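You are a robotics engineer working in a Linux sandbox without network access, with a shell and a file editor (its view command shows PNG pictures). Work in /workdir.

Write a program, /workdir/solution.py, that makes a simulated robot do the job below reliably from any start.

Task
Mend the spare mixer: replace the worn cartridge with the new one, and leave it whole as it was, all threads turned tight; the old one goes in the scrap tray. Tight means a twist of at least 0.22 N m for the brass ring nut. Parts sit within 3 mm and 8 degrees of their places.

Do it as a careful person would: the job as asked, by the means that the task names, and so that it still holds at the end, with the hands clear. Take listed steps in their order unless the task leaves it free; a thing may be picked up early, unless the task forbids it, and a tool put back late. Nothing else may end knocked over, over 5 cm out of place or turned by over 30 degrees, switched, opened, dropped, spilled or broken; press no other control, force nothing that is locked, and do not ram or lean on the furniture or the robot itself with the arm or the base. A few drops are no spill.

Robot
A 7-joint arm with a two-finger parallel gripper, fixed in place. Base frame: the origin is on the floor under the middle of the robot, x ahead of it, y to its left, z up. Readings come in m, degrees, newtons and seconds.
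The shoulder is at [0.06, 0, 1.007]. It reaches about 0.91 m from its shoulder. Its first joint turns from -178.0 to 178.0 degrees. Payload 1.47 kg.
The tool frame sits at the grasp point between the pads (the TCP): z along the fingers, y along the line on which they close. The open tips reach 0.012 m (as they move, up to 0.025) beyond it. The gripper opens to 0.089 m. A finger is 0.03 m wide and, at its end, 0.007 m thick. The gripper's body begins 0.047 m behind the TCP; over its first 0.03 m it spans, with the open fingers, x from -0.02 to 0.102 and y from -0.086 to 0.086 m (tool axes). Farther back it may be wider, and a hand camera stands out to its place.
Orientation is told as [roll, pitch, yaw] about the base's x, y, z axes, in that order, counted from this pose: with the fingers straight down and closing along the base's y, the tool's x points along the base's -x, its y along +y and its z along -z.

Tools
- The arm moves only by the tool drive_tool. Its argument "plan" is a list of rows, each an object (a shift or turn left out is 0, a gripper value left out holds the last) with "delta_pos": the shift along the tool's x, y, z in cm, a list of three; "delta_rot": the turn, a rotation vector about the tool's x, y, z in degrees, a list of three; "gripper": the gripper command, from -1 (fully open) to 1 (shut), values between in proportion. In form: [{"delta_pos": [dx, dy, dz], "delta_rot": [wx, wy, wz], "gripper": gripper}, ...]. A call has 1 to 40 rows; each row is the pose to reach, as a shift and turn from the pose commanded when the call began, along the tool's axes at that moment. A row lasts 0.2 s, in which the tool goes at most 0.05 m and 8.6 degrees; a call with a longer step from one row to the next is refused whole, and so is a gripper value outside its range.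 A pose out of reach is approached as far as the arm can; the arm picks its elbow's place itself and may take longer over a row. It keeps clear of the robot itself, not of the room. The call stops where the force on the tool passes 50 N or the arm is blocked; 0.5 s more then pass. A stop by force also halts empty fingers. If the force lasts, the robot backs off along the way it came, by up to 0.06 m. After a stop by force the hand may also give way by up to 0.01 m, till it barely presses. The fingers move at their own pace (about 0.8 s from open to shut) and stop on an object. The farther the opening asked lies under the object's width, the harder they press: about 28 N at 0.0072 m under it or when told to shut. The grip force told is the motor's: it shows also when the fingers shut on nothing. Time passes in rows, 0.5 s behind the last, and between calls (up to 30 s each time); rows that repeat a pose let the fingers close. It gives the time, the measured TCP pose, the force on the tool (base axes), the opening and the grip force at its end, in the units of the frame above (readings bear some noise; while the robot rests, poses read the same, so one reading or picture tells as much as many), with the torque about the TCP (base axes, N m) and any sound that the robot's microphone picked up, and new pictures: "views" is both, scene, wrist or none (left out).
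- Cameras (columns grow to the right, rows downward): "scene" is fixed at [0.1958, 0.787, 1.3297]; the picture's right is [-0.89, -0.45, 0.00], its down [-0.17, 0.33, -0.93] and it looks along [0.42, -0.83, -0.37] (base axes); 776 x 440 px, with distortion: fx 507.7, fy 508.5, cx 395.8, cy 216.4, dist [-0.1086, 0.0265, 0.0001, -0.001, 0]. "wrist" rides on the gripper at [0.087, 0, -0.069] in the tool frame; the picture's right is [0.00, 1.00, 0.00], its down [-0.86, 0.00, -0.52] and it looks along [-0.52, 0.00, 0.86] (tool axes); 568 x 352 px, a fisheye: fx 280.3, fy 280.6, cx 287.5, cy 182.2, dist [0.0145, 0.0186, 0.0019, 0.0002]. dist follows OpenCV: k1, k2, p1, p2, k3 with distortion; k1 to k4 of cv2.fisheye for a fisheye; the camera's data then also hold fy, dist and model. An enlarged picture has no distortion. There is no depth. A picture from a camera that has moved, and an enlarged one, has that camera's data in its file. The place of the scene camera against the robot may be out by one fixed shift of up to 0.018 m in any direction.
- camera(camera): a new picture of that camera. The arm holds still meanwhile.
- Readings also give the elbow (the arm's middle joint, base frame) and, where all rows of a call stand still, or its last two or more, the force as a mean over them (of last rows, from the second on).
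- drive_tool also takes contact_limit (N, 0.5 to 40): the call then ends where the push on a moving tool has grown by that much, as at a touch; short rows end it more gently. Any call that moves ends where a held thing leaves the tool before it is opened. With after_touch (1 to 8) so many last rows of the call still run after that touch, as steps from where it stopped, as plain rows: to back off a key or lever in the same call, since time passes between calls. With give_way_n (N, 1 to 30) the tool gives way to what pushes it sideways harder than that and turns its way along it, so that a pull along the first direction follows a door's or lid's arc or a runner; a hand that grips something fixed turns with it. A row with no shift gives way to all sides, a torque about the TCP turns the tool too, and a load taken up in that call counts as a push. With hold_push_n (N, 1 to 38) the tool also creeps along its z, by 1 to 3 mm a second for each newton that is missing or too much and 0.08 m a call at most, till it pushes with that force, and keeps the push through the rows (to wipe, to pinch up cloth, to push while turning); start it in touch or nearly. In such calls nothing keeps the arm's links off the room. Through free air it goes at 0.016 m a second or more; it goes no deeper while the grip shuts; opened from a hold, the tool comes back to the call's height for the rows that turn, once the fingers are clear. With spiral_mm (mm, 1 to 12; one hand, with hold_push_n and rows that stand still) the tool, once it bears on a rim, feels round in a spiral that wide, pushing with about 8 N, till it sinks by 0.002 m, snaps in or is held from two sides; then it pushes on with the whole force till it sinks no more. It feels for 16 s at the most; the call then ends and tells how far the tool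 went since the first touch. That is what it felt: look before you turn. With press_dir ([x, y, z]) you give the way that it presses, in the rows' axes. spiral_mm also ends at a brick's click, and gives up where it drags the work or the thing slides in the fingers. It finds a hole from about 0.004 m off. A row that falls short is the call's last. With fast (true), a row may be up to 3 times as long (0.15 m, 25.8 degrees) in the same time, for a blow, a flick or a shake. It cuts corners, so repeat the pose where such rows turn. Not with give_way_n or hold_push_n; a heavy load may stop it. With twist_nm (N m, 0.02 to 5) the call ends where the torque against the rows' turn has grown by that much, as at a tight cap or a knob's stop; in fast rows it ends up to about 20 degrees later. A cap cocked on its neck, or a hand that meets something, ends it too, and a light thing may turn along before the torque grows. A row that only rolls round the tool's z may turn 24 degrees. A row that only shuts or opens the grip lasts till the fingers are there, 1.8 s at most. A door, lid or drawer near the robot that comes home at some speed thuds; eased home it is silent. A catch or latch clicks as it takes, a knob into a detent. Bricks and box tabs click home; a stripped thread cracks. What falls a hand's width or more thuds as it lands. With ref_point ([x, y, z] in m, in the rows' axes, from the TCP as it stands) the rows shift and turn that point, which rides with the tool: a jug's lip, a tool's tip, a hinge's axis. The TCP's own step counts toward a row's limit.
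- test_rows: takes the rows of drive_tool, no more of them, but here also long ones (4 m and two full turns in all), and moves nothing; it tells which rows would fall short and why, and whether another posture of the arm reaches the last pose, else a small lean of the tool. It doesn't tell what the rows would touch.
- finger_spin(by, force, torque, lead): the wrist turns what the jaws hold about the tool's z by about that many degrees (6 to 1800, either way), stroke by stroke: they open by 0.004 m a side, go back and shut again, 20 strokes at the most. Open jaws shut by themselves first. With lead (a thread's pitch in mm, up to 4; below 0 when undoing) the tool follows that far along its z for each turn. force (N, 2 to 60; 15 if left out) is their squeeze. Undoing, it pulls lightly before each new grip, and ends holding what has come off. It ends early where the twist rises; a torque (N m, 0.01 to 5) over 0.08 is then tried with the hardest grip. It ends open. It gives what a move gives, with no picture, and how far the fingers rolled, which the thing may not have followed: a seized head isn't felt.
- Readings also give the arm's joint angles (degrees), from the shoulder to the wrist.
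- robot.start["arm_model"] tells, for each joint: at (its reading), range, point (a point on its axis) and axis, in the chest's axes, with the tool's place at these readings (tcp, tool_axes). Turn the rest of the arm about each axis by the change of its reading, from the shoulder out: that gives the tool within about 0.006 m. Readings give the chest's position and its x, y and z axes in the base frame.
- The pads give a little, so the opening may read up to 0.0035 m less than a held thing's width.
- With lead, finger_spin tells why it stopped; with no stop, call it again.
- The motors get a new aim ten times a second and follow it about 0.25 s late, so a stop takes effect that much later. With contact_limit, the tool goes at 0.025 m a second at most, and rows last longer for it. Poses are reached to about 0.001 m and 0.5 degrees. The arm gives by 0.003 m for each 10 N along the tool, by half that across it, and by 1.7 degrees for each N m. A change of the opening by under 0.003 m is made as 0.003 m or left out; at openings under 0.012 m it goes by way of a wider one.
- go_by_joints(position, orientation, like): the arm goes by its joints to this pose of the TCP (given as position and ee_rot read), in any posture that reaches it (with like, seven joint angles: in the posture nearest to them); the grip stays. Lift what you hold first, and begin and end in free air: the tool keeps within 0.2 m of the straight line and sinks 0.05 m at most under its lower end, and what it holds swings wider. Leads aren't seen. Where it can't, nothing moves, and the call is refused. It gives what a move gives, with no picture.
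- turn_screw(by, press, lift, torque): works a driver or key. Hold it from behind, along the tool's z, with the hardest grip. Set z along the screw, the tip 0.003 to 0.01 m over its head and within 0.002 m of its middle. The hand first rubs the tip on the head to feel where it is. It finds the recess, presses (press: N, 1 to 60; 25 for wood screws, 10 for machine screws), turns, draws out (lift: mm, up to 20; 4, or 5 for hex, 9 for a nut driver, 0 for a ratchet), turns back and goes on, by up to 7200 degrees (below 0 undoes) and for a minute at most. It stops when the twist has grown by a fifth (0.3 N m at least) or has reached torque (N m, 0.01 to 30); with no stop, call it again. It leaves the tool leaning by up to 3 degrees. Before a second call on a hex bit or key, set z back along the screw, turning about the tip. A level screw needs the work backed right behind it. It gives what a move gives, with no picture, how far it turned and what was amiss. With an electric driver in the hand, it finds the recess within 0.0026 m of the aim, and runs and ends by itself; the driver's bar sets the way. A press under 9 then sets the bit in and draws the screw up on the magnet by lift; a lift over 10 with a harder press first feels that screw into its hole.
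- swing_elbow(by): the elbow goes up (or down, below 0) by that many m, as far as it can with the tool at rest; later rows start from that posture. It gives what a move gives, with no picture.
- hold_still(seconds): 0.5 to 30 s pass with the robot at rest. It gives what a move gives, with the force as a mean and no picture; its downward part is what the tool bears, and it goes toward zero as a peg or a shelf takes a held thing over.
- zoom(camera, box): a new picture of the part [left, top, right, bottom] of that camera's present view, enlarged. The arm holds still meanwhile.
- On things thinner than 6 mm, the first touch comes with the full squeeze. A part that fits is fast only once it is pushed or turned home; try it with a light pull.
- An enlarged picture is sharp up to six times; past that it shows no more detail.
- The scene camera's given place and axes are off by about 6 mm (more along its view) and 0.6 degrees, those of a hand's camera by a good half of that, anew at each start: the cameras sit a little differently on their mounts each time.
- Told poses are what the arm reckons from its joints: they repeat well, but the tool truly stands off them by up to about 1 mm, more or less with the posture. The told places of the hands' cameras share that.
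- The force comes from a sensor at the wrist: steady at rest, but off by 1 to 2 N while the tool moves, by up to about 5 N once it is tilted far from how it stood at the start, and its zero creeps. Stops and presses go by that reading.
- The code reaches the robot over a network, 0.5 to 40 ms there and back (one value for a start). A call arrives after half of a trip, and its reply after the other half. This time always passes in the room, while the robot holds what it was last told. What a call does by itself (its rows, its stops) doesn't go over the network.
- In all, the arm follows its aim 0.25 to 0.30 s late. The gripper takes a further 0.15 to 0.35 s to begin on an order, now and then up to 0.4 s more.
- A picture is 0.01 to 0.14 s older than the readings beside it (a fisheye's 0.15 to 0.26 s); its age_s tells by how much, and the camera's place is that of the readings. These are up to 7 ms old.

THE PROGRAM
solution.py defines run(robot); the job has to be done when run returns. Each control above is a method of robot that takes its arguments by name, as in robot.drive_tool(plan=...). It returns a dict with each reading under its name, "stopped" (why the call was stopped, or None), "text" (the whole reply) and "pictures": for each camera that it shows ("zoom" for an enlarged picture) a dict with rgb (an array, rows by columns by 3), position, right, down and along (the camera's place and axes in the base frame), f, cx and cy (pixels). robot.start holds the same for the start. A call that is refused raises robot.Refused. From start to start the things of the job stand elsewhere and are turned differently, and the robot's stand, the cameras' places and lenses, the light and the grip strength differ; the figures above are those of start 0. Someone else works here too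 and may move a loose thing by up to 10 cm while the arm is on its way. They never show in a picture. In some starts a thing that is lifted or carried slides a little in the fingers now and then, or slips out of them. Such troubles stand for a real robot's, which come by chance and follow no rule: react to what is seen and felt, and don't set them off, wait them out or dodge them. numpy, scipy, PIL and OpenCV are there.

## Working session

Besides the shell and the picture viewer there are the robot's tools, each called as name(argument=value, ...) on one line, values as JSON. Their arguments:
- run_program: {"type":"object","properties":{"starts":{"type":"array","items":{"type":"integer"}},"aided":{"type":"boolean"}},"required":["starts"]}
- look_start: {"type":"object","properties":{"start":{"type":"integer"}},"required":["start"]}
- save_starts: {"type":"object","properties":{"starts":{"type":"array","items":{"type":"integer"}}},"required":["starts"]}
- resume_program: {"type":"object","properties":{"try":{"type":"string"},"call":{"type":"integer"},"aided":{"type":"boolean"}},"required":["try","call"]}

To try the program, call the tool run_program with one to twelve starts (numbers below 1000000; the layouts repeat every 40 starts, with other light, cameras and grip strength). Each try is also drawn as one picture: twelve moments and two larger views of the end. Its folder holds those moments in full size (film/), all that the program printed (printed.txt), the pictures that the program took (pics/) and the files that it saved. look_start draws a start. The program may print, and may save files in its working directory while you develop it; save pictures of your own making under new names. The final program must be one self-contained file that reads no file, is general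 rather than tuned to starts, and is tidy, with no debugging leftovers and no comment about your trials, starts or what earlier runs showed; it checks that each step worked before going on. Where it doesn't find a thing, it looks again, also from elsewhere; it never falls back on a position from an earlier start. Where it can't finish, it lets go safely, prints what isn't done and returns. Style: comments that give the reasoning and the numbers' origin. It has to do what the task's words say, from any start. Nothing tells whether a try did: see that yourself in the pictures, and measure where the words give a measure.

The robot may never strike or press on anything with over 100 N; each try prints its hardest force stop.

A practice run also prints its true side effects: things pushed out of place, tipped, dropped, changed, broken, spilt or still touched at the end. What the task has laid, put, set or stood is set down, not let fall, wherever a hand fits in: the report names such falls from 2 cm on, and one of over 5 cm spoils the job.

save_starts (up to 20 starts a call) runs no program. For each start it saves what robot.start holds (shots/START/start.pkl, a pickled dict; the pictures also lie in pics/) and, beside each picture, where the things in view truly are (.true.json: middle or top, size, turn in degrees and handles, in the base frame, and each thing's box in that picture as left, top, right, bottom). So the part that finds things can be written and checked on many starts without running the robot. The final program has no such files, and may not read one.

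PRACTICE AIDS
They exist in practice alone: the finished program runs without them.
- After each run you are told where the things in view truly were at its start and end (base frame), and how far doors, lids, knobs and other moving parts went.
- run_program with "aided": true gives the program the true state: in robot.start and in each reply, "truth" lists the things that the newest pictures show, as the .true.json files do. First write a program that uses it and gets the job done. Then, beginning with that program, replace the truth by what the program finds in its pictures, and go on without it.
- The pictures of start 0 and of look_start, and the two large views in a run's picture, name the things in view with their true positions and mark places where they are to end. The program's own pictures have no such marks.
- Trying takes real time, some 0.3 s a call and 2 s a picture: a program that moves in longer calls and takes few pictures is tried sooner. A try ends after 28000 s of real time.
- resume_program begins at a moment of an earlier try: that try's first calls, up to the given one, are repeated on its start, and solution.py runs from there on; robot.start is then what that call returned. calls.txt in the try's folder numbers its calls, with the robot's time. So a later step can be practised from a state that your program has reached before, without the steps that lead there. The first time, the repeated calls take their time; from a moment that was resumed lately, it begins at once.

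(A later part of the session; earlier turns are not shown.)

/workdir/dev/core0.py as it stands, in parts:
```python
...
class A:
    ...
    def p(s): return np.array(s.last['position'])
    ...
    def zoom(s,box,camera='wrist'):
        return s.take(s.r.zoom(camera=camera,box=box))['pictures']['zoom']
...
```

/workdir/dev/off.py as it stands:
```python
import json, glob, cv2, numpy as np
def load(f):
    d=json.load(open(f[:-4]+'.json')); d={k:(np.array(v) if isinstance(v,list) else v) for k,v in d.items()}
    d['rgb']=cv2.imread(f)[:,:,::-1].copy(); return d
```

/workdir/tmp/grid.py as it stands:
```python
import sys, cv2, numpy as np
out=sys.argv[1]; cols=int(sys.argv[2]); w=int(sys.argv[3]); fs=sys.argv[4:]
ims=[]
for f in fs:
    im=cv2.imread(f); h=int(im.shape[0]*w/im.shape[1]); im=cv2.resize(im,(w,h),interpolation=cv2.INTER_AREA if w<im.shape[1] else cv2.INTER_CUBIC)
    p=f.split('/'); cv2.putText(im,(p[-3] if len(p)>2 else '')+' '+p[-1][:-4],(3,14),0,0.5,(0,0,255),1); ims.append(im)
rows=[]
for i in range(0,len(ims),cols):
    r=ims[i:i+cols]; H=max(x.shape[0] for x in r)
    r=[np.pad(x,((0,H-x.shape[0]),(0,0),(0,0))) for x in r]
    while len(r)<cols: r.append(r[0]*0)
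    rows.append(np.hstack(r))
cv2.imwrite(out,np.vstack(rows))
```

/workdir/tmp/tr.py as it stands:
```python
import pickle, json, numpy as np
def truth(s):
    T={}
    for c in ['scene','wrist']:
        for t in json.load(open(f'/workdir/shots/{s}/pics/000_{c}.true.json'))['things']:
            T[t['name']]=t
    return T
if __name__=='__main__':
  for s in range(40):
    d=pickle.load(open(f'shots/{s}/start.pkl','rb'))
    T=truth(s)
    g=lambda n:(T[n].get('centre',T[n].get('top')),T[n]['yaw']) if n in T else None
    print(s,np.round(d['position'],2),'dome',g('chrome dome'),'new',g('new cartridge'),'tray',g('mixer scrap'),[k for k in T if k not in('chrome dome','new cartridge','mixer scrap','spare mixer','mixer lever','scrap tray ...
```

```bash
cd /workdir; cat > tmp/geo.py <<'E'
import sys; sys.path.insert(0,'/workdir/dev')
from off import *
from scipy.spatial.transform import Rotation as Rot
from scipy.ndimage import map_coordinates, maximum_filter
X=np.load('tmp/cal0.npy')
def proj(d,P):
    R=np.array([d['right'],d['down'],d['along']])
    v=((P-d['position'])@R.T-X[:3])@Rot.from_rotvec(X[3:6]).as_matrix()
    return v[...,:2]/v[...,2:]*d['f']+[d['cx'],d['cy']]
def grads(d):
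    im=cv2.GaussianBlur(np.log(d['rgb'].astype(np.float32)+20),(0,0),1.0)
    return cv2.Sobel(im,-1,1,0)/8,cv2.Sobel(im,-1,0,1)/8
def scan(fs,c,rs,zs):
    S=np.zeros((len(zs),len(rs))); t=np.radians(np.arange(0,360,3))
    for f in fs:
        d=load(f); gx,gy=grads(d)
        for i,z in enumerate(zs):
            P=np.stack([c[0]+rs[:,None]*np.cos(t),c[1]+rs[:,None]*np.sin(t),z+0*rs[:,None]*t],-1)
            u=proj(d,P).astype(np.float32); T=np.roll(u,1,1)-np.roll(u,-1,1); T/=np.linalg.norm(T,axis=-1,keepdims=True)
            g=cv2.remap(gx,u[...,0],u[...,1],1)*T[...,1:]-cv2.remap(gy,u[...,0],u[...,1],1)*T[...,:1]
            g=np.linalg.norm(g,axis=-1); S[i]+=(g/(g+0.04)).mean(1)
    return S/len(fs)
def peaks(name,fs,c,z0,z1,r1=0.03,n=12):
    rs=np.arange(0.006,r1,0.0001); zs=np.arange(z0,z1,0.0002)
    S=scan(fs,c,rs,zs); m=(S==maximum_filter(S,(7,5))); k=np.argwhere(m); k=k[np.argsort(-S[m])][:n]
    print(name,[(round(float(rs[j]*1000),1),round(float(zs[i]*1000),1),round(float(S[i,j]),2)) for i,j in k])
    return S
if __name__=='__main__':
    c=[0.67113,0.09389]; p=lambda r,*k:['runs/%03d_start0/pics/%03d_zoom.png'%(r,i) for i in k]
    peaks('lever',sorted(glob.glob('runs/012_start0/pics/*zoom.png'))[:11],c,0.96,1.05)
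    peaks('neck',p(9,155,157,161),c,0.88,1.0,0.035,16)
    peaks('cart',p(9,129,131),c,0.96,1.03)
    peaks('nut',p(7,55),c,0.96,1.03)
    peaks('dome',p(7,29),c,0.96,1.03)
    best=None
    for dx in np.arange(-0.002,0.0021,0.0005):
      for dy in np.arange(-0.002,0.0021,0.0005):
        S=scan(p(5,11,13,16),[0.541+dx,0.258+dy],np.array([0.015]),np.arange(0.896,0.904,0.0003)).max()
        if best is None or S>best[0]: best=(S,0.541+dx,0.258+dy)
    print(best)
    peaks('new',p(5,11,13,16),best[1:],0.86,0.93,0.02)
E
python3 tmp/geo.py
```

```text
lever [(13.2, 1045.0, 0.67), (20.0, 1041.0, 0.64), (21.1, 1020.0, 0.37), (25.1, 1013.2, 0.35), (21.0, 1035.8, 0.35), (20.8, 1037.8, 0.34), (14.4, 1047.4, 0.32), (20.5, 1020.4, 0.31), (21.2, 1023.4, 0.31), (19.5, 1017.2, 0.31), (27.2, 1008.2, 0.31), (13.5, 1048.2, 0.3)]
neck [(15.6, 989.2, 0.65), (16.2, 990.4, 0.61), (16.1, 991.2, 0.61), (17.6, 949.8, 0.61), (18.9, 964.4, 0.6), (18.9, 989.2, 0.6), (17.6, 967.4, 0.59), (26.9, 969.2, 0.57), (26.4, 971.0, 0.57), (10.4, 977.6, 0.57), (18.2, 990.2, 0.56), (6.2, 920.2, 0.55), (19.2, 971.2, 0.55), (18.8, 970.4, 0.55), (18.7, 953.2, 0.55), (30.0, 900.4, 0.54)]Traceback (most recent call last):
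  File "/workdir/tmp/geo.py", line 32, in <module>
    peaks('cart',p(9,129,131),c,0.96,1.03)
    ~~~~~^^^^^^^^^^^^^^^^^^^^^^^^^^^^^^^^^
  File "/workdir/tmp/geo.py", line 25, in peaks
    S=scan(fs,c,rs,zs); m=(S==maximum_filter(S,(7,5))); k=np.argwhere(m); k=k[np.argsort(-S[m])][:n]
  File "/workdir/tmp/geo.py", line 16, in scan
    d=load(f); gx,gy=grads(d)
  File "/workdir/dev/off.py", line 3, in load
    d=json.load(open(f[:-4]+'.json')); d={k:(np.array(v) if isinstance(v,list) else v) for k,v in d.items()}
                ~~~~^^^^^^^^^^^^^^^^
FileNotFoundError: [Errno 2] No such file or directory: 'runs/009_start0/pics/129_zoom.json'
```

```bash
cd /workdir; ls runs/009_start0/pics/*zoom.png | tr '\n' ' '; sed -i 's/p(9,129,131)/p(9,128,131)/' tmp/geo.py; python3 tmp/geo.py | tail -n +3
```

```text
runs/009_start0/pics/115_zoom.png runs/009_start0/pics/125_zoom.png runs/009_start0/pics/128_zoom.png runs/009_start0/pics/131_zoom.png runs/009_start0/pics/136_zoom.png runs/009_start0/pics/145_zoom.png runs/009_start0/pics/147_zoom.png runs/009_start0/pics/155_zoom.png runs/009_start0/pics/157_zoom.png runs/009_start0/pics/161_zoom.png cart [(14.9, 987.6, 0.57), (15.1, 989.8, 0.55), (16.1, 992.0, 0.54), (15.4, 991.2, 0.54), (16.2, 985.4, 0.53), (16.1, 993.4, 0.53), (14.1, 987.2, 0.53), (26.1, 970.6, 0.53), (16.7, 987.2, 0.52), (26.2, 967.6, 0.52), (18.3, 991.4, 0.52), (26.6, 968.8, 0.52)]
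nut [(11.7, 1006.4, 0.62), (11.5, 1008.0, 0.58), (10.7, 1011.4, 0.57), (21.8, 960.0, 0.57), (11.9, 1008.8, 0.57), (12.4, 1007.8, 0.57), (22.7, 962.6, 0.55), (22.6, 1006.4, 0.55), (26.8, 966.8, 0.55), (23.1, 1005.4, 0.54), (22.2, 974.2, 0.54), (26.6, 969.0, 0.54)]
dome [(10.7, 1009.4, 0.81), (12.7, 1013.8, 0.8), (9.4, 1011.8, 0.78), (25.1, 1011.2, 0.75), (13.3, 1015.2, 0.72), (18.3, 1015.0, 0.7), (11.9, 1017.2, 0.68), (11.5, 1016.4, 0.67), (26.7, 1008.8, 0.59), (13.5, 1004.2, 0.56), (10.6, 1019.8, 0.55), (27.2, 980.6, 0.53)]
(np.float64(0.4496997644503911), np.float64(0.539), np.float64(0.2585))
new [(14.9, 897.6, 0.46), (10.4, 906.4, 0.4), (9.4, 908.2, 0.4), (15.2, 864.6, 0.39), (14.9, 863.8, 0.39), (15.9, 866.8, 0.38), (13.7, 860.6, 0.36), (11.8, 904.2, 0.36), (13.0, 902.6, 0.35), (13.6, 901.0, 0.35), (10.6, 898.4, 0.34), (17.1, 869.2, 0.34)]
```

```bash
cd /workdir
cat > dev/10_arm.py <<'E'
import math

import cv2
import numpy as np
from scipy.optimize import least_squares
from scipy.spatial.transform import Rotation

MM = 0.001
UP = np.array([0.0, 0.0, 1.0])
FULL_OPEN = 0.089
SHOULDER = np.array([0.06, 0.0, 1.007])


class Trouble(Exception):
    """A step did not work out."""


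def unit(degrees):
    return np.array([math.cos(math.radians(degrees)), math.sin(math.radians(degrees)), 0.0])


def heading(v):
    return math.degrees(math.atan2(v[1], v[0]))


def wrap(degrees, period=360.0):
    return (degrees + period / 2) % period - period / 2


def turned(vector):
    return Rotation.from_rotvec(vector, degrees=True).as_matrix()


def turn_of(matrix):
    return Rotation.from_matrix(matrix).as_rotvec(degrees=True)


def at_height(p, z):
    return np.array([p[0], p[1], z])


class Pose:
    """A frame: its origin p and its axes, the columns of R."""

    def __init__(self, p, R=np.eye(3)):
        self.p, self.R = np.array(p, float), np.array(R, float)

    def __matmul__(self, other):
        return Pose(self.out(other.p), self.R @ other.R)

    def inverse(self):
        return Pose(-self.p @ self.R, self.R.T)

    def out(self, points):
        return np.asarray(points) @ self.R.T + self.p

    def into(self, points):
        return (np.asarray(points) - self.p) @ self.R

    def shifted(self, by):
        return Pose(self.p + by, self.R)

    @property
    def yaw(self):
        return heading(self.R[:, 0])

    @property
    def tilt(self):
        return math.degrees(math.acos(np.clip(self.R[2, 2], -1, 1)))


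def upright(p, yaw=0.0):
    return Pose(p, turned(UP * yaw))


FINGERS_DOWN = np.diag([-1.0, 1.0, -1.0])


def hand_pose(p, yaw, lean=(0.0, 0.0, 0.0)):
    """Fingers down, turned by yaw (the camera is on the side opposite to yaw), then leaned."""
    return Pose(p, turned(lean) @ turned(UP * yaw) @ FINGERS_DOWN)


def yaw_and_lean(pose):
    axis = np.cross(-UP, pose.R[:, 2])
    size = np.linalg.norm(axis)
    lean = axis / max(size, 1e-9) * math.degrees(math.atan2(size, -pose.R[2, 2]))
    return heading((turned(-lean) @ pose.R @ FINGERS_DOWN)[:, 0]), lean


def bearing(p):
    return heading(np.asarray(p) - SHOULDER)


def wrist_angle(p, yaw):
    """How far the last joint stands from the middle of its range."""
    return wrap(yaw - bearing(p) + 180)


class Arm:
    def __init__(self, robot):
        self.robot = robot
        self.reading = robot.start
        self.aim = self.pose

    @property
    def pose(self):
        turn = Rotation.from_euler("xyz", self.reading["ee_rot"], degrees=True).as_matrix()
        return Pose(self.reading["position"], turn @ FINGERS_DOWN)

    @property
    def opening(self):
        return self.reading["opening"]

    def drive(self, poses, opening=None, **options):
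        rows = []
        for pose in poses:
            step = self.aim.inverse() @ pose
            rows.append({"delta_pos": (step.p * 100).tolist(), "delta_rot": turn_of(step.R).tolist()})
        if opening is not None:
            rows[0]["gripper"] = float(np.clip(1 - 2 * opening / FULL_OPEN, -1, 1))
        self.reading = self.robot.drive_tool(plan=rows, **options)
        self.aim = poses[-1]
        return self.reading["stopped"]

    def line(self, goal, step=0.04, turn=8.0):
        (yaw0, lean0), (yaw1, lean1) = yaw_and_lean(self.aim), yaw_and_lean(goal)
        start = self.aim.p
        wrist0, wrist1 = wrist_angle(start, yaw0), wrist_angle(goal.p, yaw1)
        sweep = wrist1 - wrist0 + wrap(bearing(goal.p) - bearing(start))
        count = max(1, math.ceil(np.linalg.norm(goal.p - start) / step),
                    math.ceil((abs(sweep) + np.linalg.norm(lean1 - lean0)) / turn))
        return [hand_pose(start + (goal.p - start) * s, yaw0 + sweep * s, lean0 + (lean1 - lean0) * s)
                for s in np.arange(1, count + 1) / count]

    def move(self, goal, opening=None, step=0.04):
        poses = self.line(goal, step) + [goal]
        for first in range(0, len(poses), 40):
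            if self.drive(poses[first:first + 40], opening):
                self.aim = self.pose
                raise Trouble("the arm was stopped on its way: %s" % self.reading["stopped"])

    def settle(self, goal, within=0.3 * MM):
        run_up = 4 * MM * (unit(bearing(goal.p) + 90) + UP)
        aim = goal
        self.move(aim.shifted(run_up))
        for k in range(5):
            self.drive([aim.shifted(run_up), aim.shifted(run_up), aim, aim])
            miss = goal.p - self.pose.p
            if np.linalg.norm(miss[:2]) < within:
                break
            aim = aim.shifted(miss * (1.0 if k == 0 else 0.6))
        return k, np.round(miss * 1000, 1)

    def feel(self, depth, limit, step=0.005, **options):
        start = self.aim
        count = math.ceil(abs(depth) / step)
        stopped = self.drive([start.shifted(-UP * depth * (i + 1) / count) for i in range(count)], contact_limit=limit, **options)
        if stopped:
            self.aim = Pose(at_height(start.p, self.pose.p[2]), start.R)
        return stopped

    def rise(self, by, step=0.03):
        self.move(self.aim.shifted(UP * by), step=step)

    def grip(self, opening):
        self.drive([self.aim], opening)

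    def roll(self, by, pitch=0.0, step=20.0, **options):
        """Turns about the vertical, anticlockwise from above."""
        start = self.aim
        count = math.ceil(abs(by) / step)
        along = lambda a: Pose(start.p + UP * pitch * a / 360, turned(UP * a) @ start.R)
        stopped = self.drive([along(by * (i + 1) / count) for i in range(count)], **options)
        done = by
        if stopped:
            done = by / 2 + wrap(self.pose.yaw - start.yaw - by / 2)
            self.aim = along(done)
        return done, stopped
E
cat > dev/dbg.py <<'E'
def say(arm,tag):
    r=arm.reading
    print(tag,'t',r['clock'],'p',r['position'],r['ee_rot'],'F',r['force'],'M',r['torque'],'o',r['opening'], [l[:60] for l in r['text'].split('\n') if l.split(':')[0] not in ('clock','position','ee_rot','force','torque','opening','grasp_force','joint angles','elbow','chest position','chest axes') and 'joints allow' not in l])
def tru(robot,*names):
    T=robot.camera(camera='scene').get('truth',[])
    print('    ',[(t['name'][:9],t['centre'],t['yaw'],t.get('tilt')) for t in T if any(k in t['name'] for k in names) and 'centre' in t and 'yaw' in t])
def zoom_at(arm,P,size):
    cam=arm.pose@Pose([0.087,0,-0.069],np.array([[0,1,0],[-0.855,0,-0.518],[-0.518,0,0.855]]).T)
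    v=cam.into(P); th=math.atan2(np.hypot(v[0],v[1]),v[2]); u=v[:2]/np.hypot(v[0],v[1])*th*280+[287.5,182]
    h=max(48,size/np.linalg.norm(v)*280); u=np.clip(u,h,np.array([568,352])-h)
    return arm.robot.zoom(camera='wrist',box=[int(u[0]-h),int(u[1]-h),int(u[0]+h),int(u[1]+h)])['pictures']['zoom']
E
cat > dev/e7.py <<'E'
import pickle
def run(robot):
    arm=Arm(robot); D={}
    d=np.array([0.67113,0.09389,0]); yaw=-145.3
    def tour(name,c,z,size,ys=(-60,-145,-230,-315),h=0.03):
        D[name]=[]
        for k,y in enumerate(ys):
            arm.move(hand_pose(at_height(c,z+h)+(0.035*unit(y) if k%2 else 0),y),FULL_OPEN); D[name].append(zoom_at(arm,at_height(c,z-0.02),size))
        arm.move(hand_pose(at_height(c,z+h),yaw))
    def take(z,w):
        arm.move(hand_pose(at_height(d,1.085),yaw),w); print(arm.settle(hand_pose(at_height(d,z),yaw))); arm.grip(0); say(arm,'grip')
    def park(P,z):
        arm.move(hand_pose(at_height(d,1.09),yaw),step=0.01); arm.move(hand_pose(at_height(P,1.09),yaw)); arm.move(hand_pose(at_height(P,z+0.01),yaw)); arm.feel(0.03,2); say(arm,'down'); arm.grip(0.08); arm.rise(0.05)
    def back(): arm.move(hand_pose(at_height(arm.aim.p,1.09),yaw)); arm.move(hand_pose(at_height(d,1.09),yaw))
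    arm.move(hand_pose([0.54,0.258,1.15],-60)); 
    tour('new',[0.5405,0.258],0.929,0.04,h=0.04); back()
    take(1.045,0.06); P=[0.58,-0.24]; park(P,0.892); tour('lever',P,0.891,0.06); back()
    tour('on_dome',d,1.034,0.045)
    take(1.012,0.07); P=[0.66,-0.12]; park(P,0.907); tour('dome',P,0.912,0.045); back()
    tour('on_nut',d,1.034,0.045)
    arm.move(hand_pose(at_height(d,1.085),-290),0.06); z=1.013
    for k in range(5):
        print(arm.settle(hand_pose(at_height(d,z),-290))); arm.grip(0); arm.roll(240,0.0015); say(arm,'roll'); z+=0.001
        if k<4: arm.grip(0.06); arm.roll(-240)
    arm.rise(0.05,0.01); P=[0.66,-0.22]; park(P,0.9); tour('nut',P,0.895,0.04); back()
    tour('on_cart',d,1.034,0.045)
    take(1.018,0.05); park([0.639,0.318],0.917); back()
    tour('on_neck',d,0.991,0.04,h=0.04)
    D['board']=[]
    for y in (-60,-145,-230,-315):
        arm.move(hand_pose([0.6,0.05,1.13],y)); D['board'].append(zoom_at(arm,[0.63,0.06,0.92],0.16))
    arm.move(hand_pose([0.6,0.1,1.1],-180))
    pickle.dump(D,open('geo.pkl','wb'))
E
cat dev/10_arm.py dev/dbg.py dev/e7.py > solution.py
```

```text
(no output)
```

run_program(starts=[0], aided=true)

```text
start 0: the program crashed; ended at 201 s after 112 calls; force stops 0; side effects: mixer worn is still touched; picture: runs/014_start0/film.png
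truly, at the start (base frame, m): spare mixer middle [0.628, 0.064, 0.928], turned -145.0 degrees; new cartridge middle [0.543, 0.258, 0.897], turned 66.0 degrees; chrome dome middle [0.672, 0.095, 0.994], turned -145.0 degrees; mixer lever middle [0.644, 0.076, 1.032], turned -145.0 degrees; mixer scrap top [0.639, 0.318, 0.869], turned -32.0 degrees
truly, at the end (base frame, m): spare mixer middle [0.628, 0.064, 0.928], turned -145.0 degrees; new cartridge middle [0.543, 0.258, 0.897], turned 66.0 degrees; brass ring nut middle [0.672, 0.095, 0.997], turned -28.0 degrees; chrome dome middle [0.661, -0.119, 0.889], turned -145.0 degrees; mixer lever middle [0.554, -0.258, 0.878], turned -145.0 degrees; worn cartridge middle [0.671, 0.096, 1.003], turned -140.0 degrees; mixer scrap top [0.639, 0.318, 0.869], turned -32.0 degrees; water bottle cap middle [0.88, -0.09, 1.075], turned -90.0 degrees; scrap tray middle [0.639, 0.318, 0.876], turned -32.0 degrees; water bottle middle [0.88, -0.09, 0.971], turned -90.0 degrees; milk pan lid middle [0.87, 0.326, 0.957], turned -90.0 degrees; milk pan middle [0.87, 0.26, 0.904], turned -90.0 degrees; kettle switch middle [0.978, 0.182, 0.903], turned to 0.0 degrees (shut 0.0, open 14.0); kettle lid middle [1.076, 0.234, 1.08], turned to -0.0 degrees (shut 0.0, open 82.0); kettle middle [1.075, 0.206, 0.979], turned -90.0 degrees
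truly, parts that move: kettle switch turns from 0 (shut) to 14 (open) degrees: 0 at the start, 0 to 0 on the way, 0 at the end; kettle lid turns from 0 (shut) to 82 (open) degrees: -0 at the start, -0 to -0 on the way, -0 at the end; dishwasher program dial turns from 0 (shut) to 240 (open) degrees: 0 at the start, 0 to 0 on the way, 0 at the end
(0, array([ 0. ,  0.1, -0.2]))
grip t 27.4 p [0.6711, 0.0938, 1.0452] [0.1, 0.2, -145.4] F [0.2, -0.1, -0.1] M [0.02, 0.03, 0.0] o 0.0416 ['mean force: [0.15, 0.02, -0.08]']
down t 34.7 p [0.5803, -0.2399, 0.8913] [0.1, 0.1, -145.3] F [0.5, -0.1, -0.4] M [0.01, 0.05, 0.0] o 0.0416 ['stopped in row 4: the force on the tool changed by as much a']
(3, array([-0.1, -0.2,  0.1]))
grip t 85.0 p [0.6713, 0.0939, 1.0121] [-0.1, 0.0, -145.4] F [0.4, -0.2, -0.3] M [0.03, 0.05, -0.01] o 0.0528 ['mean force: [0.43, -0.27, -0.2]']
down t 92.4 p [0.6606, -0.1198, 0.91] [-0.1, 0.0, -145.4] F [-0.5, -0.2, 0.1] M [0.02, 0.0, 0.0] o 0.0528 ['stopped in row 3: the force on the tool changed by as much a']
(0, array([-0.1, -0.1,  0.3]))
roll t 144.3 p [0.6716, 0.0943, 1.0139] [0.0, 0.1, -49.8] F [-0.2, -0.1, 0.8] M [-0.03, 0.22, -0.01] o 0.046 []
(2, array([-0.2,  0.2,  0.6]))
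roll t 158.1 p [0.6716, 0.0946, 1.0141] [-0.1, 0.2, -49.6] F [0.9, 1.7, -0.4] M [0.04, 0.06, -0.01] o 0.0451 []
(4, array([0. , 0.4, 0.2]))
roll t 175.1 p [0.6715, 0.0949, 1.0159] [-0.1, 0.2, -49.7] F [-1.0, 0.9, 0.0] M [0.0, 0.03, -0.02] o 0.0455 []
(1, array([0.1, 0.1, 0.3]))
roll t 187.6 p [0.6715, 0.0948, 1.0166] [-0.1, 0.1, -49.6] F [2.1, 1.9, -0.3] M [0.02, 0.02, -0.03] o 0.046 []
(0, array([-0.1, -0.2,  0.2]))
roll t 198.9 p [0.6718, 0.0942, 1.0173] [0.0, 0.2, -49.9] F [-0.1, -0.2, -0.3] M [0.07, -0.05, 0.0] o 0.0451 []
Traceback (most recent call last):
  File "solution.py", line 215, in run
    arm.rise(0.05,0.01); P=[0.66,-0.22]; park(P,0.9); tour('nut',P,0.895,0.04); back()
    ~~~~~~~~^^^^^^^^^^^
  File "solution.py", line 164, in rise
    self.move(self.aim.shifted(UP * by), step=step)
    ~~~~~~~~~^^^^^^^^^^^^^^^^^^^^^^^^^^^^^^^^^^^^^^
  File "solution.py", line 141, in move
    raise Trouble("the arm was stopped on its way: %s" % self.reading["stopped"])
<run_path>.Trouble: the arm was stopped on its way: stopped in row 5: the held thing left the tool; the commanded pose is now the measured one
```

```bash
cd /workdir; tail -4 runs/014_start0/calls.txt; python3 tmp/grid.py tmp/g.jpg 3 600 $(ls runs/014_start0/film/*.png | tail -3)
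```

```text
109 194.1 s drive_tool
110 196.0 s drive_tool
111 198.9 s drive_tool
112 200.5 s drive_tool
```

View /workdir/tmp/g.jpg

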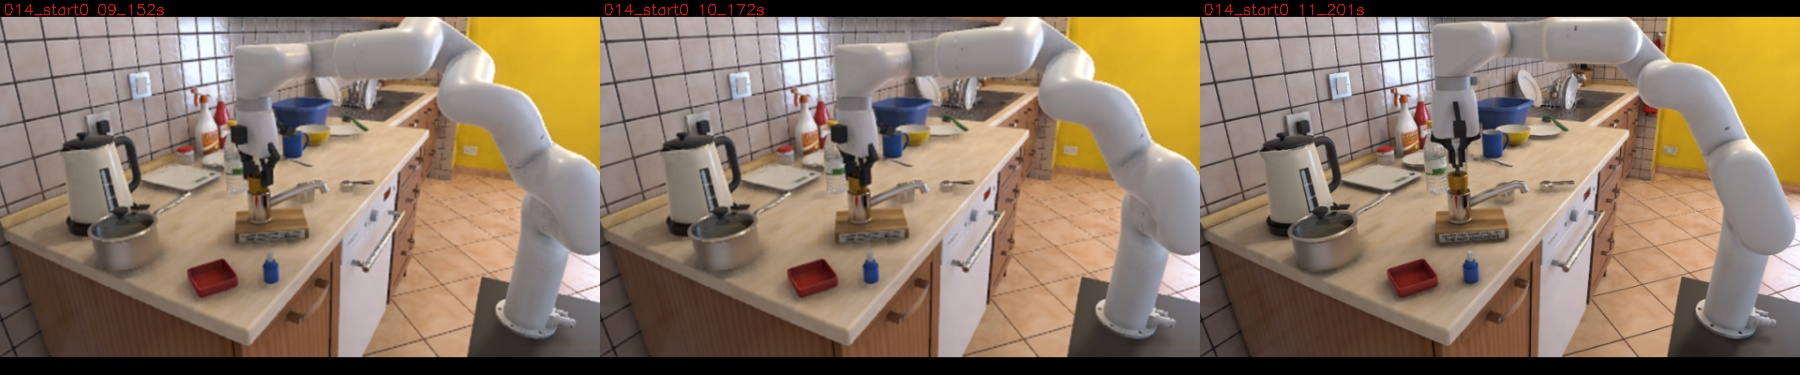

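```bash
cd /workdir; cat > dev/e8.py <<'E'
def run(robot):
    arm=Arm(robot)
    for k in range(12):
        arm.drive([arm.aim.shifted(UP*0.0025)]); say(arm,'up %s'%arm.reading['grasp_force']); 
        if k%3==2: tru(robot,'nut','spare')
E
cat dev/10_arm.py dev/dbg.py dev/e8.py > solution.py
```

```text
(no output)
```

resume_program(try="014_start0", call=111, aided=true)

```text
start 0: the program ran to its end; ended at 208 s after 16 calls; force stops 0; side effects: mixer nut is still touched; picture: runs/015_start0/film.png
truly, at the start (base frame, m): spare mixer middle [0.628, 0.064, 0.928], turned -145.0 degrees; new cartridge middle [0.543, 0.258, 0.897], turned 66.0 degrees; chrome dome middle [0.672, 0.095, 0.994], turned -145.0 degrees; mixer lever middle [0.644, 0.076, 1.032], turned -145.0 degrees; mixer scrap top [0.639, 0.318, 0.869], turned -32.0 degrees
truly, at the end (base frame, m): spare mixer middle [0.628, 0.064, 0.928], turned -145.0 degrees; new cartridge middle [0.543, 0.258, 0.897], turned 66.0 degrees; brass ring nut middle [0.672, 0.095, 1.017], turned -27.0 degrees; chrome dome middle [0.661, -0.119, 0.889], turned -145.0 degrees; mixer lever middle [0.554, -0.258, 0.878], turned -145.0 degrees; worn cartridge middle [0.671, 0.097, 1.002], turned -145.0 degrees; mixer scrap top [0.639, 0.318, 0.869], turned -32.0 degrees; water bottle cap middle [0.88, -0.09, 1.075], turned -90.0 degrees; scrap tray middle [0.639, 0.318, 0.876], turned -32.0 degrees; water bottle middle [0.88, -0.09, 0.971], turned -90.0 degrees; milk pan lid middle [0.87, 0.326, 0.957], turned -90.0 degrees; milk pan middle [0.87, 0.26, 0.904], turned -90.0 degrees; kettle switch middle [0.978, 0.182, 0.903], turned to 0.0 degrees (shut 0.0, open 14.0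); kettle lid middle [1.076, 0.234, 1.08], turned to -0.0 degrees (shut 0.0, open 82.0); kettle middle [1.075, 0.206, 0.979], turned -90.0 degrees; kitchen scale tare button middle [1.014, -0.135, 0.884], slid to -0.0 (shut 0.0, open 0.002)
truly, parts that move: kettle switch turns from 0 (shut) to 14 (open) degrees: 0 at the start, 0 to 0 on the way, 0 at the end; kettle lid turns from 0 (shut) to 82 (open) degrees: -0 at the start, -0 to -0 on the way, -0 at the end; dishwasher program dial turns from 0 (shut) to 240 (open) degrees: 0 at the start, 0 to 0 on the way, 0 at the end; kitchen scale tare button slides from 0 (shut) to 2 (open) mm: -0 at the start, -0 to -0 on the way, -0 at the end
up 26.5 t 199.6 p [0.6713, 0.0941, 1.0203] [-0.1, 0.0, -49.9] F [0.1, 0.1, -1.0] M [-0.01, 0.0, 0.0] o 0.0451 []
up 27.4 t 200.3 p [0.6712, 0.0942, 1.0224] [-0.1, 0.0, -49.9] F [-0.1, 0.0, -1.1] M [0.0, -0.03, -0.01] o 0.0451 []
up 27.5 t 201.1 p [0.6717, 0.0941, 1.0258] [0.0, 0.0, -49.9] F [0.4, -0.1, -1.0] M [0.02, 0.05, 0.0] o 0.0451 []
     [('spare mix', [0.628, 0.064, 0.928], -145.0, 0), ('brass rin', [0.672, 0.095, 1.006], -25.0, 0)]
up 0.7 t 201.8 p [0.6716, 0.0941, 1.0282] [0.0, 0.0, -49.8] F [0.5, 0.3, -0.6] M [0.07, 0.01, -0.01] o 0.0455 []
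up 27.8 t 202.6 p [0.6718, 0.0943, 1.0283] [0.1, 0.0, -49.8] F [3.6, 1.0, -3.3] M [0.06, -0.08, -0.01] o 0.0451 []
up 27.3 t 203.3 p [0.6716, 0.0941, 1.0343] [0.1, -0.1, -49.9] F [0.2, -0.1, -0.1] M [0.01, 0.01, 0.0] o 0.0451 []
     [('spare mix', [0.628, 0.064, 0.928], -145.0, 0), ('brass rin', [0.672, 0.095, 1.003], -27.0, 0)]
up 27.7 t 204.1 p [0.6715, 0.0938, 1.0359] [0.0, 0.0, -49.9] F [-0.1, 0.0, -0.8] M [0.0, -0.03, 0.0] o 0.0451 []
up 27.3 t 204.8 p [0.6715, 0.0939, 1.0375] [0.0, 0.0, -49.9] F [0.4, 0.1, -0.9] M [-0.01, 0.04, -0.01] o 0.0451 []
up 26.9 t 205.5 p [0.6713, 0.094, 1.0401] [-0.1, 0.0, -49.9] F [0.2, -0.1, -0.8] M [0.01, 0.01, 0.0] o 0.0451 []
     [('spare mix', [0.628, 0.064, 0.928], -145.0, 0), ('brass rin', [0.672, 0.095, 1.009], -27.0, 0)]
up 27.3 t 206.3 p [0.6714, 0.0939, 1.0431] [-0.1, 0.0, -49.9] F [-0.1, -0.3, -0.7] M [0.04, -0.02, -0.01] o 0.0451 []
up 27.2 t 207.0 p [0.6715, 0.094, 1.0449] [0.0, 0.0, -49.9] F [-0.3, 0.0, -0.8] M [0.0, -0.05, -0.01] o 0.0451 []
up 27.3 t 207.7 p [0.6717, 0.0937, 1.048] [0.0, 0.0, -49.9] F [0.3, 0.0, -0.7] M [0.01, 0.04, -0.01] o 0.0451 []
     [('spare mix', [0.628, 0.064, 0.928], -145.0, 0), ('brass rin', [0.672, 0.095, 1.017], -27.0, 0)]
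```

```bash
cd /workdir
tail -1 runs/015_start0/calls.txt; python3 - <<'E'
s=open('dev/e7.py').read()
a=s.index("    arm.move(hand_pose([0.54,0.258,1.15],-60))"); b=s.index("    arm.rise(0.05,0.01); P=[0.66,-0.22]")
s=s[:a]+"    arm.reading=robot.hold_still(seconds=0.5); arm.aim=arm.pose\n"+s[b:].replace("arm.rise(0.05,0.01); P=[0.66,-0.22]; park(P,0.9)","arm.rise(0.04,0.01); P=[0.66,-0.22]; park(P,0.915)").replace("park([0.639,0.318],0.917)","park([0.639,0.318],0.927)").replace("    pickle.dump(D,open('geo.pkl','wb'))\n","")
s=s.replace("arm.feel(0.03,2)","arm.feel(0.04,2)")
open('dev/e9.py','w').write(s)
E
cat dev/10_arm.py dev/dbg.py dev/e9.py > solution.py
```

```text
127 207.7 s camera
```

resume_program(try="015_start0", call=126, aided=true)

```text
start 0: the program ran to its end; ended at 314 s after 59 calls; force stops 0; side effects: none; picture: runs/016_start0/film.png
truly, at the start (base frame, m): spare mixer middle [0.628, 0.064, 0.928], turned -145.0 degrees; new cartridge middle [0.543, 0.258, 0.897], turned 66.0 degrees; chrome dome middle [0.672, 0.095, 0.994], turned -145.0 degrees; mixer lever middle [0.644, 0.076, 1.032], turned -145.0 degrees; mixer scrap top [0.639, 0.318, 0.869], turned -32.0 degrees
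truly, at the end (base frame, m): spare mixer middle [0.628, 0.064, 0.928], turned -145.0 degrees; new cartridge middle [0.543, 0.258, 0.897], turned 66.0 degrees; brass ring nut middle [0.66, -0.219, 0.88], turned -123.0 degrees; chrome dome middle [0.661, -0.119, 0.889], turned -145.0 degrees; mixer lever middle [0.554, -0.258, 0.878], turned -145.0 degrees; worn cartridge middle [0.649, 0.239, 0.897], turned -145.0 degrees; mixer scrap top [0.639, 0.318, 0.869], turned -32.0 degrees; water bottle cap middle [0.88, -0.09, 1.075], turned -90.0 degrees; water bottle middle [0.88, -0.09, 0.971], turned -90.0 degrees; scrap tray middle [0.639, 0.318, 0.876], turned -32.0 degrees; milk pan lid middle [0.87, 0.326, 0.957], turned -90.0 degrees; milk pan middle [0.87, 0.26, 0.904], turned -90.0 degrees; kettle switch middle [0.978, 0.182, 0.903], turned to 0.0 degrees (shut 0.0, open 14.0)
truly, parts that move: kettle switch turns from 0 (shut) to 14 (open) degrees: 0 at the start, 0 to 0 on the way, 0 at the end; kettle lid turns from 0 (shut) to 82 (open) degrees: -0 at the start, -0 to -0 on the way, -0 at the end; dishwasher program dial turns from 0 (shut) to 240 (open) degrees: 0 at the start, 0 to 0 on the way, 0 at the end
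down t 219.9 p [0.6599, -0.2198, 0.9108] [0.1, 0.0, -145.3] F [-0.2, 0.1, 0.1] M [0.04, 0.03, 0.01] o 0.0451 ['stopped in row 5: the force on the tool changed by as much a']
(1, array([ 0. , -0.1,  0. ]))
grip t 267.9 p [0.6711, 0.0941, 1.0184] [0.2, -0.1, -145.3] F [0.0, 0.2, 0.2] M [-0.05, 0.0, -0.01] o 0.0299 ['mean force: [0.05, 0.24, 0.16]']
down t 275.0 p [0.6497, 0.2364, 0.9133] [0.2, 0.0, -145.3] F [0.1, 0.2, 0.2] M [-0.04, 0.0, 0.0] o 0.0299 ['stopped in row 6: the force on the tool changed by as much a']
```

```bash
cd /workdir; ls runs/014_start0/pics/*zoom.png runs/016_start0/pics/*zoom.png > tmp/geo.lst; wc -l tmp/geo.lst; python3 tmp/grid.py tmp/g.jpg 6 320 $(sed -n '1,2p;5,6p;9,10p;13,14p;17,18p;21,22p;25,26p;33,36p' tmp/geo.lst)
```

```text
36 tmp/geo.lst
```

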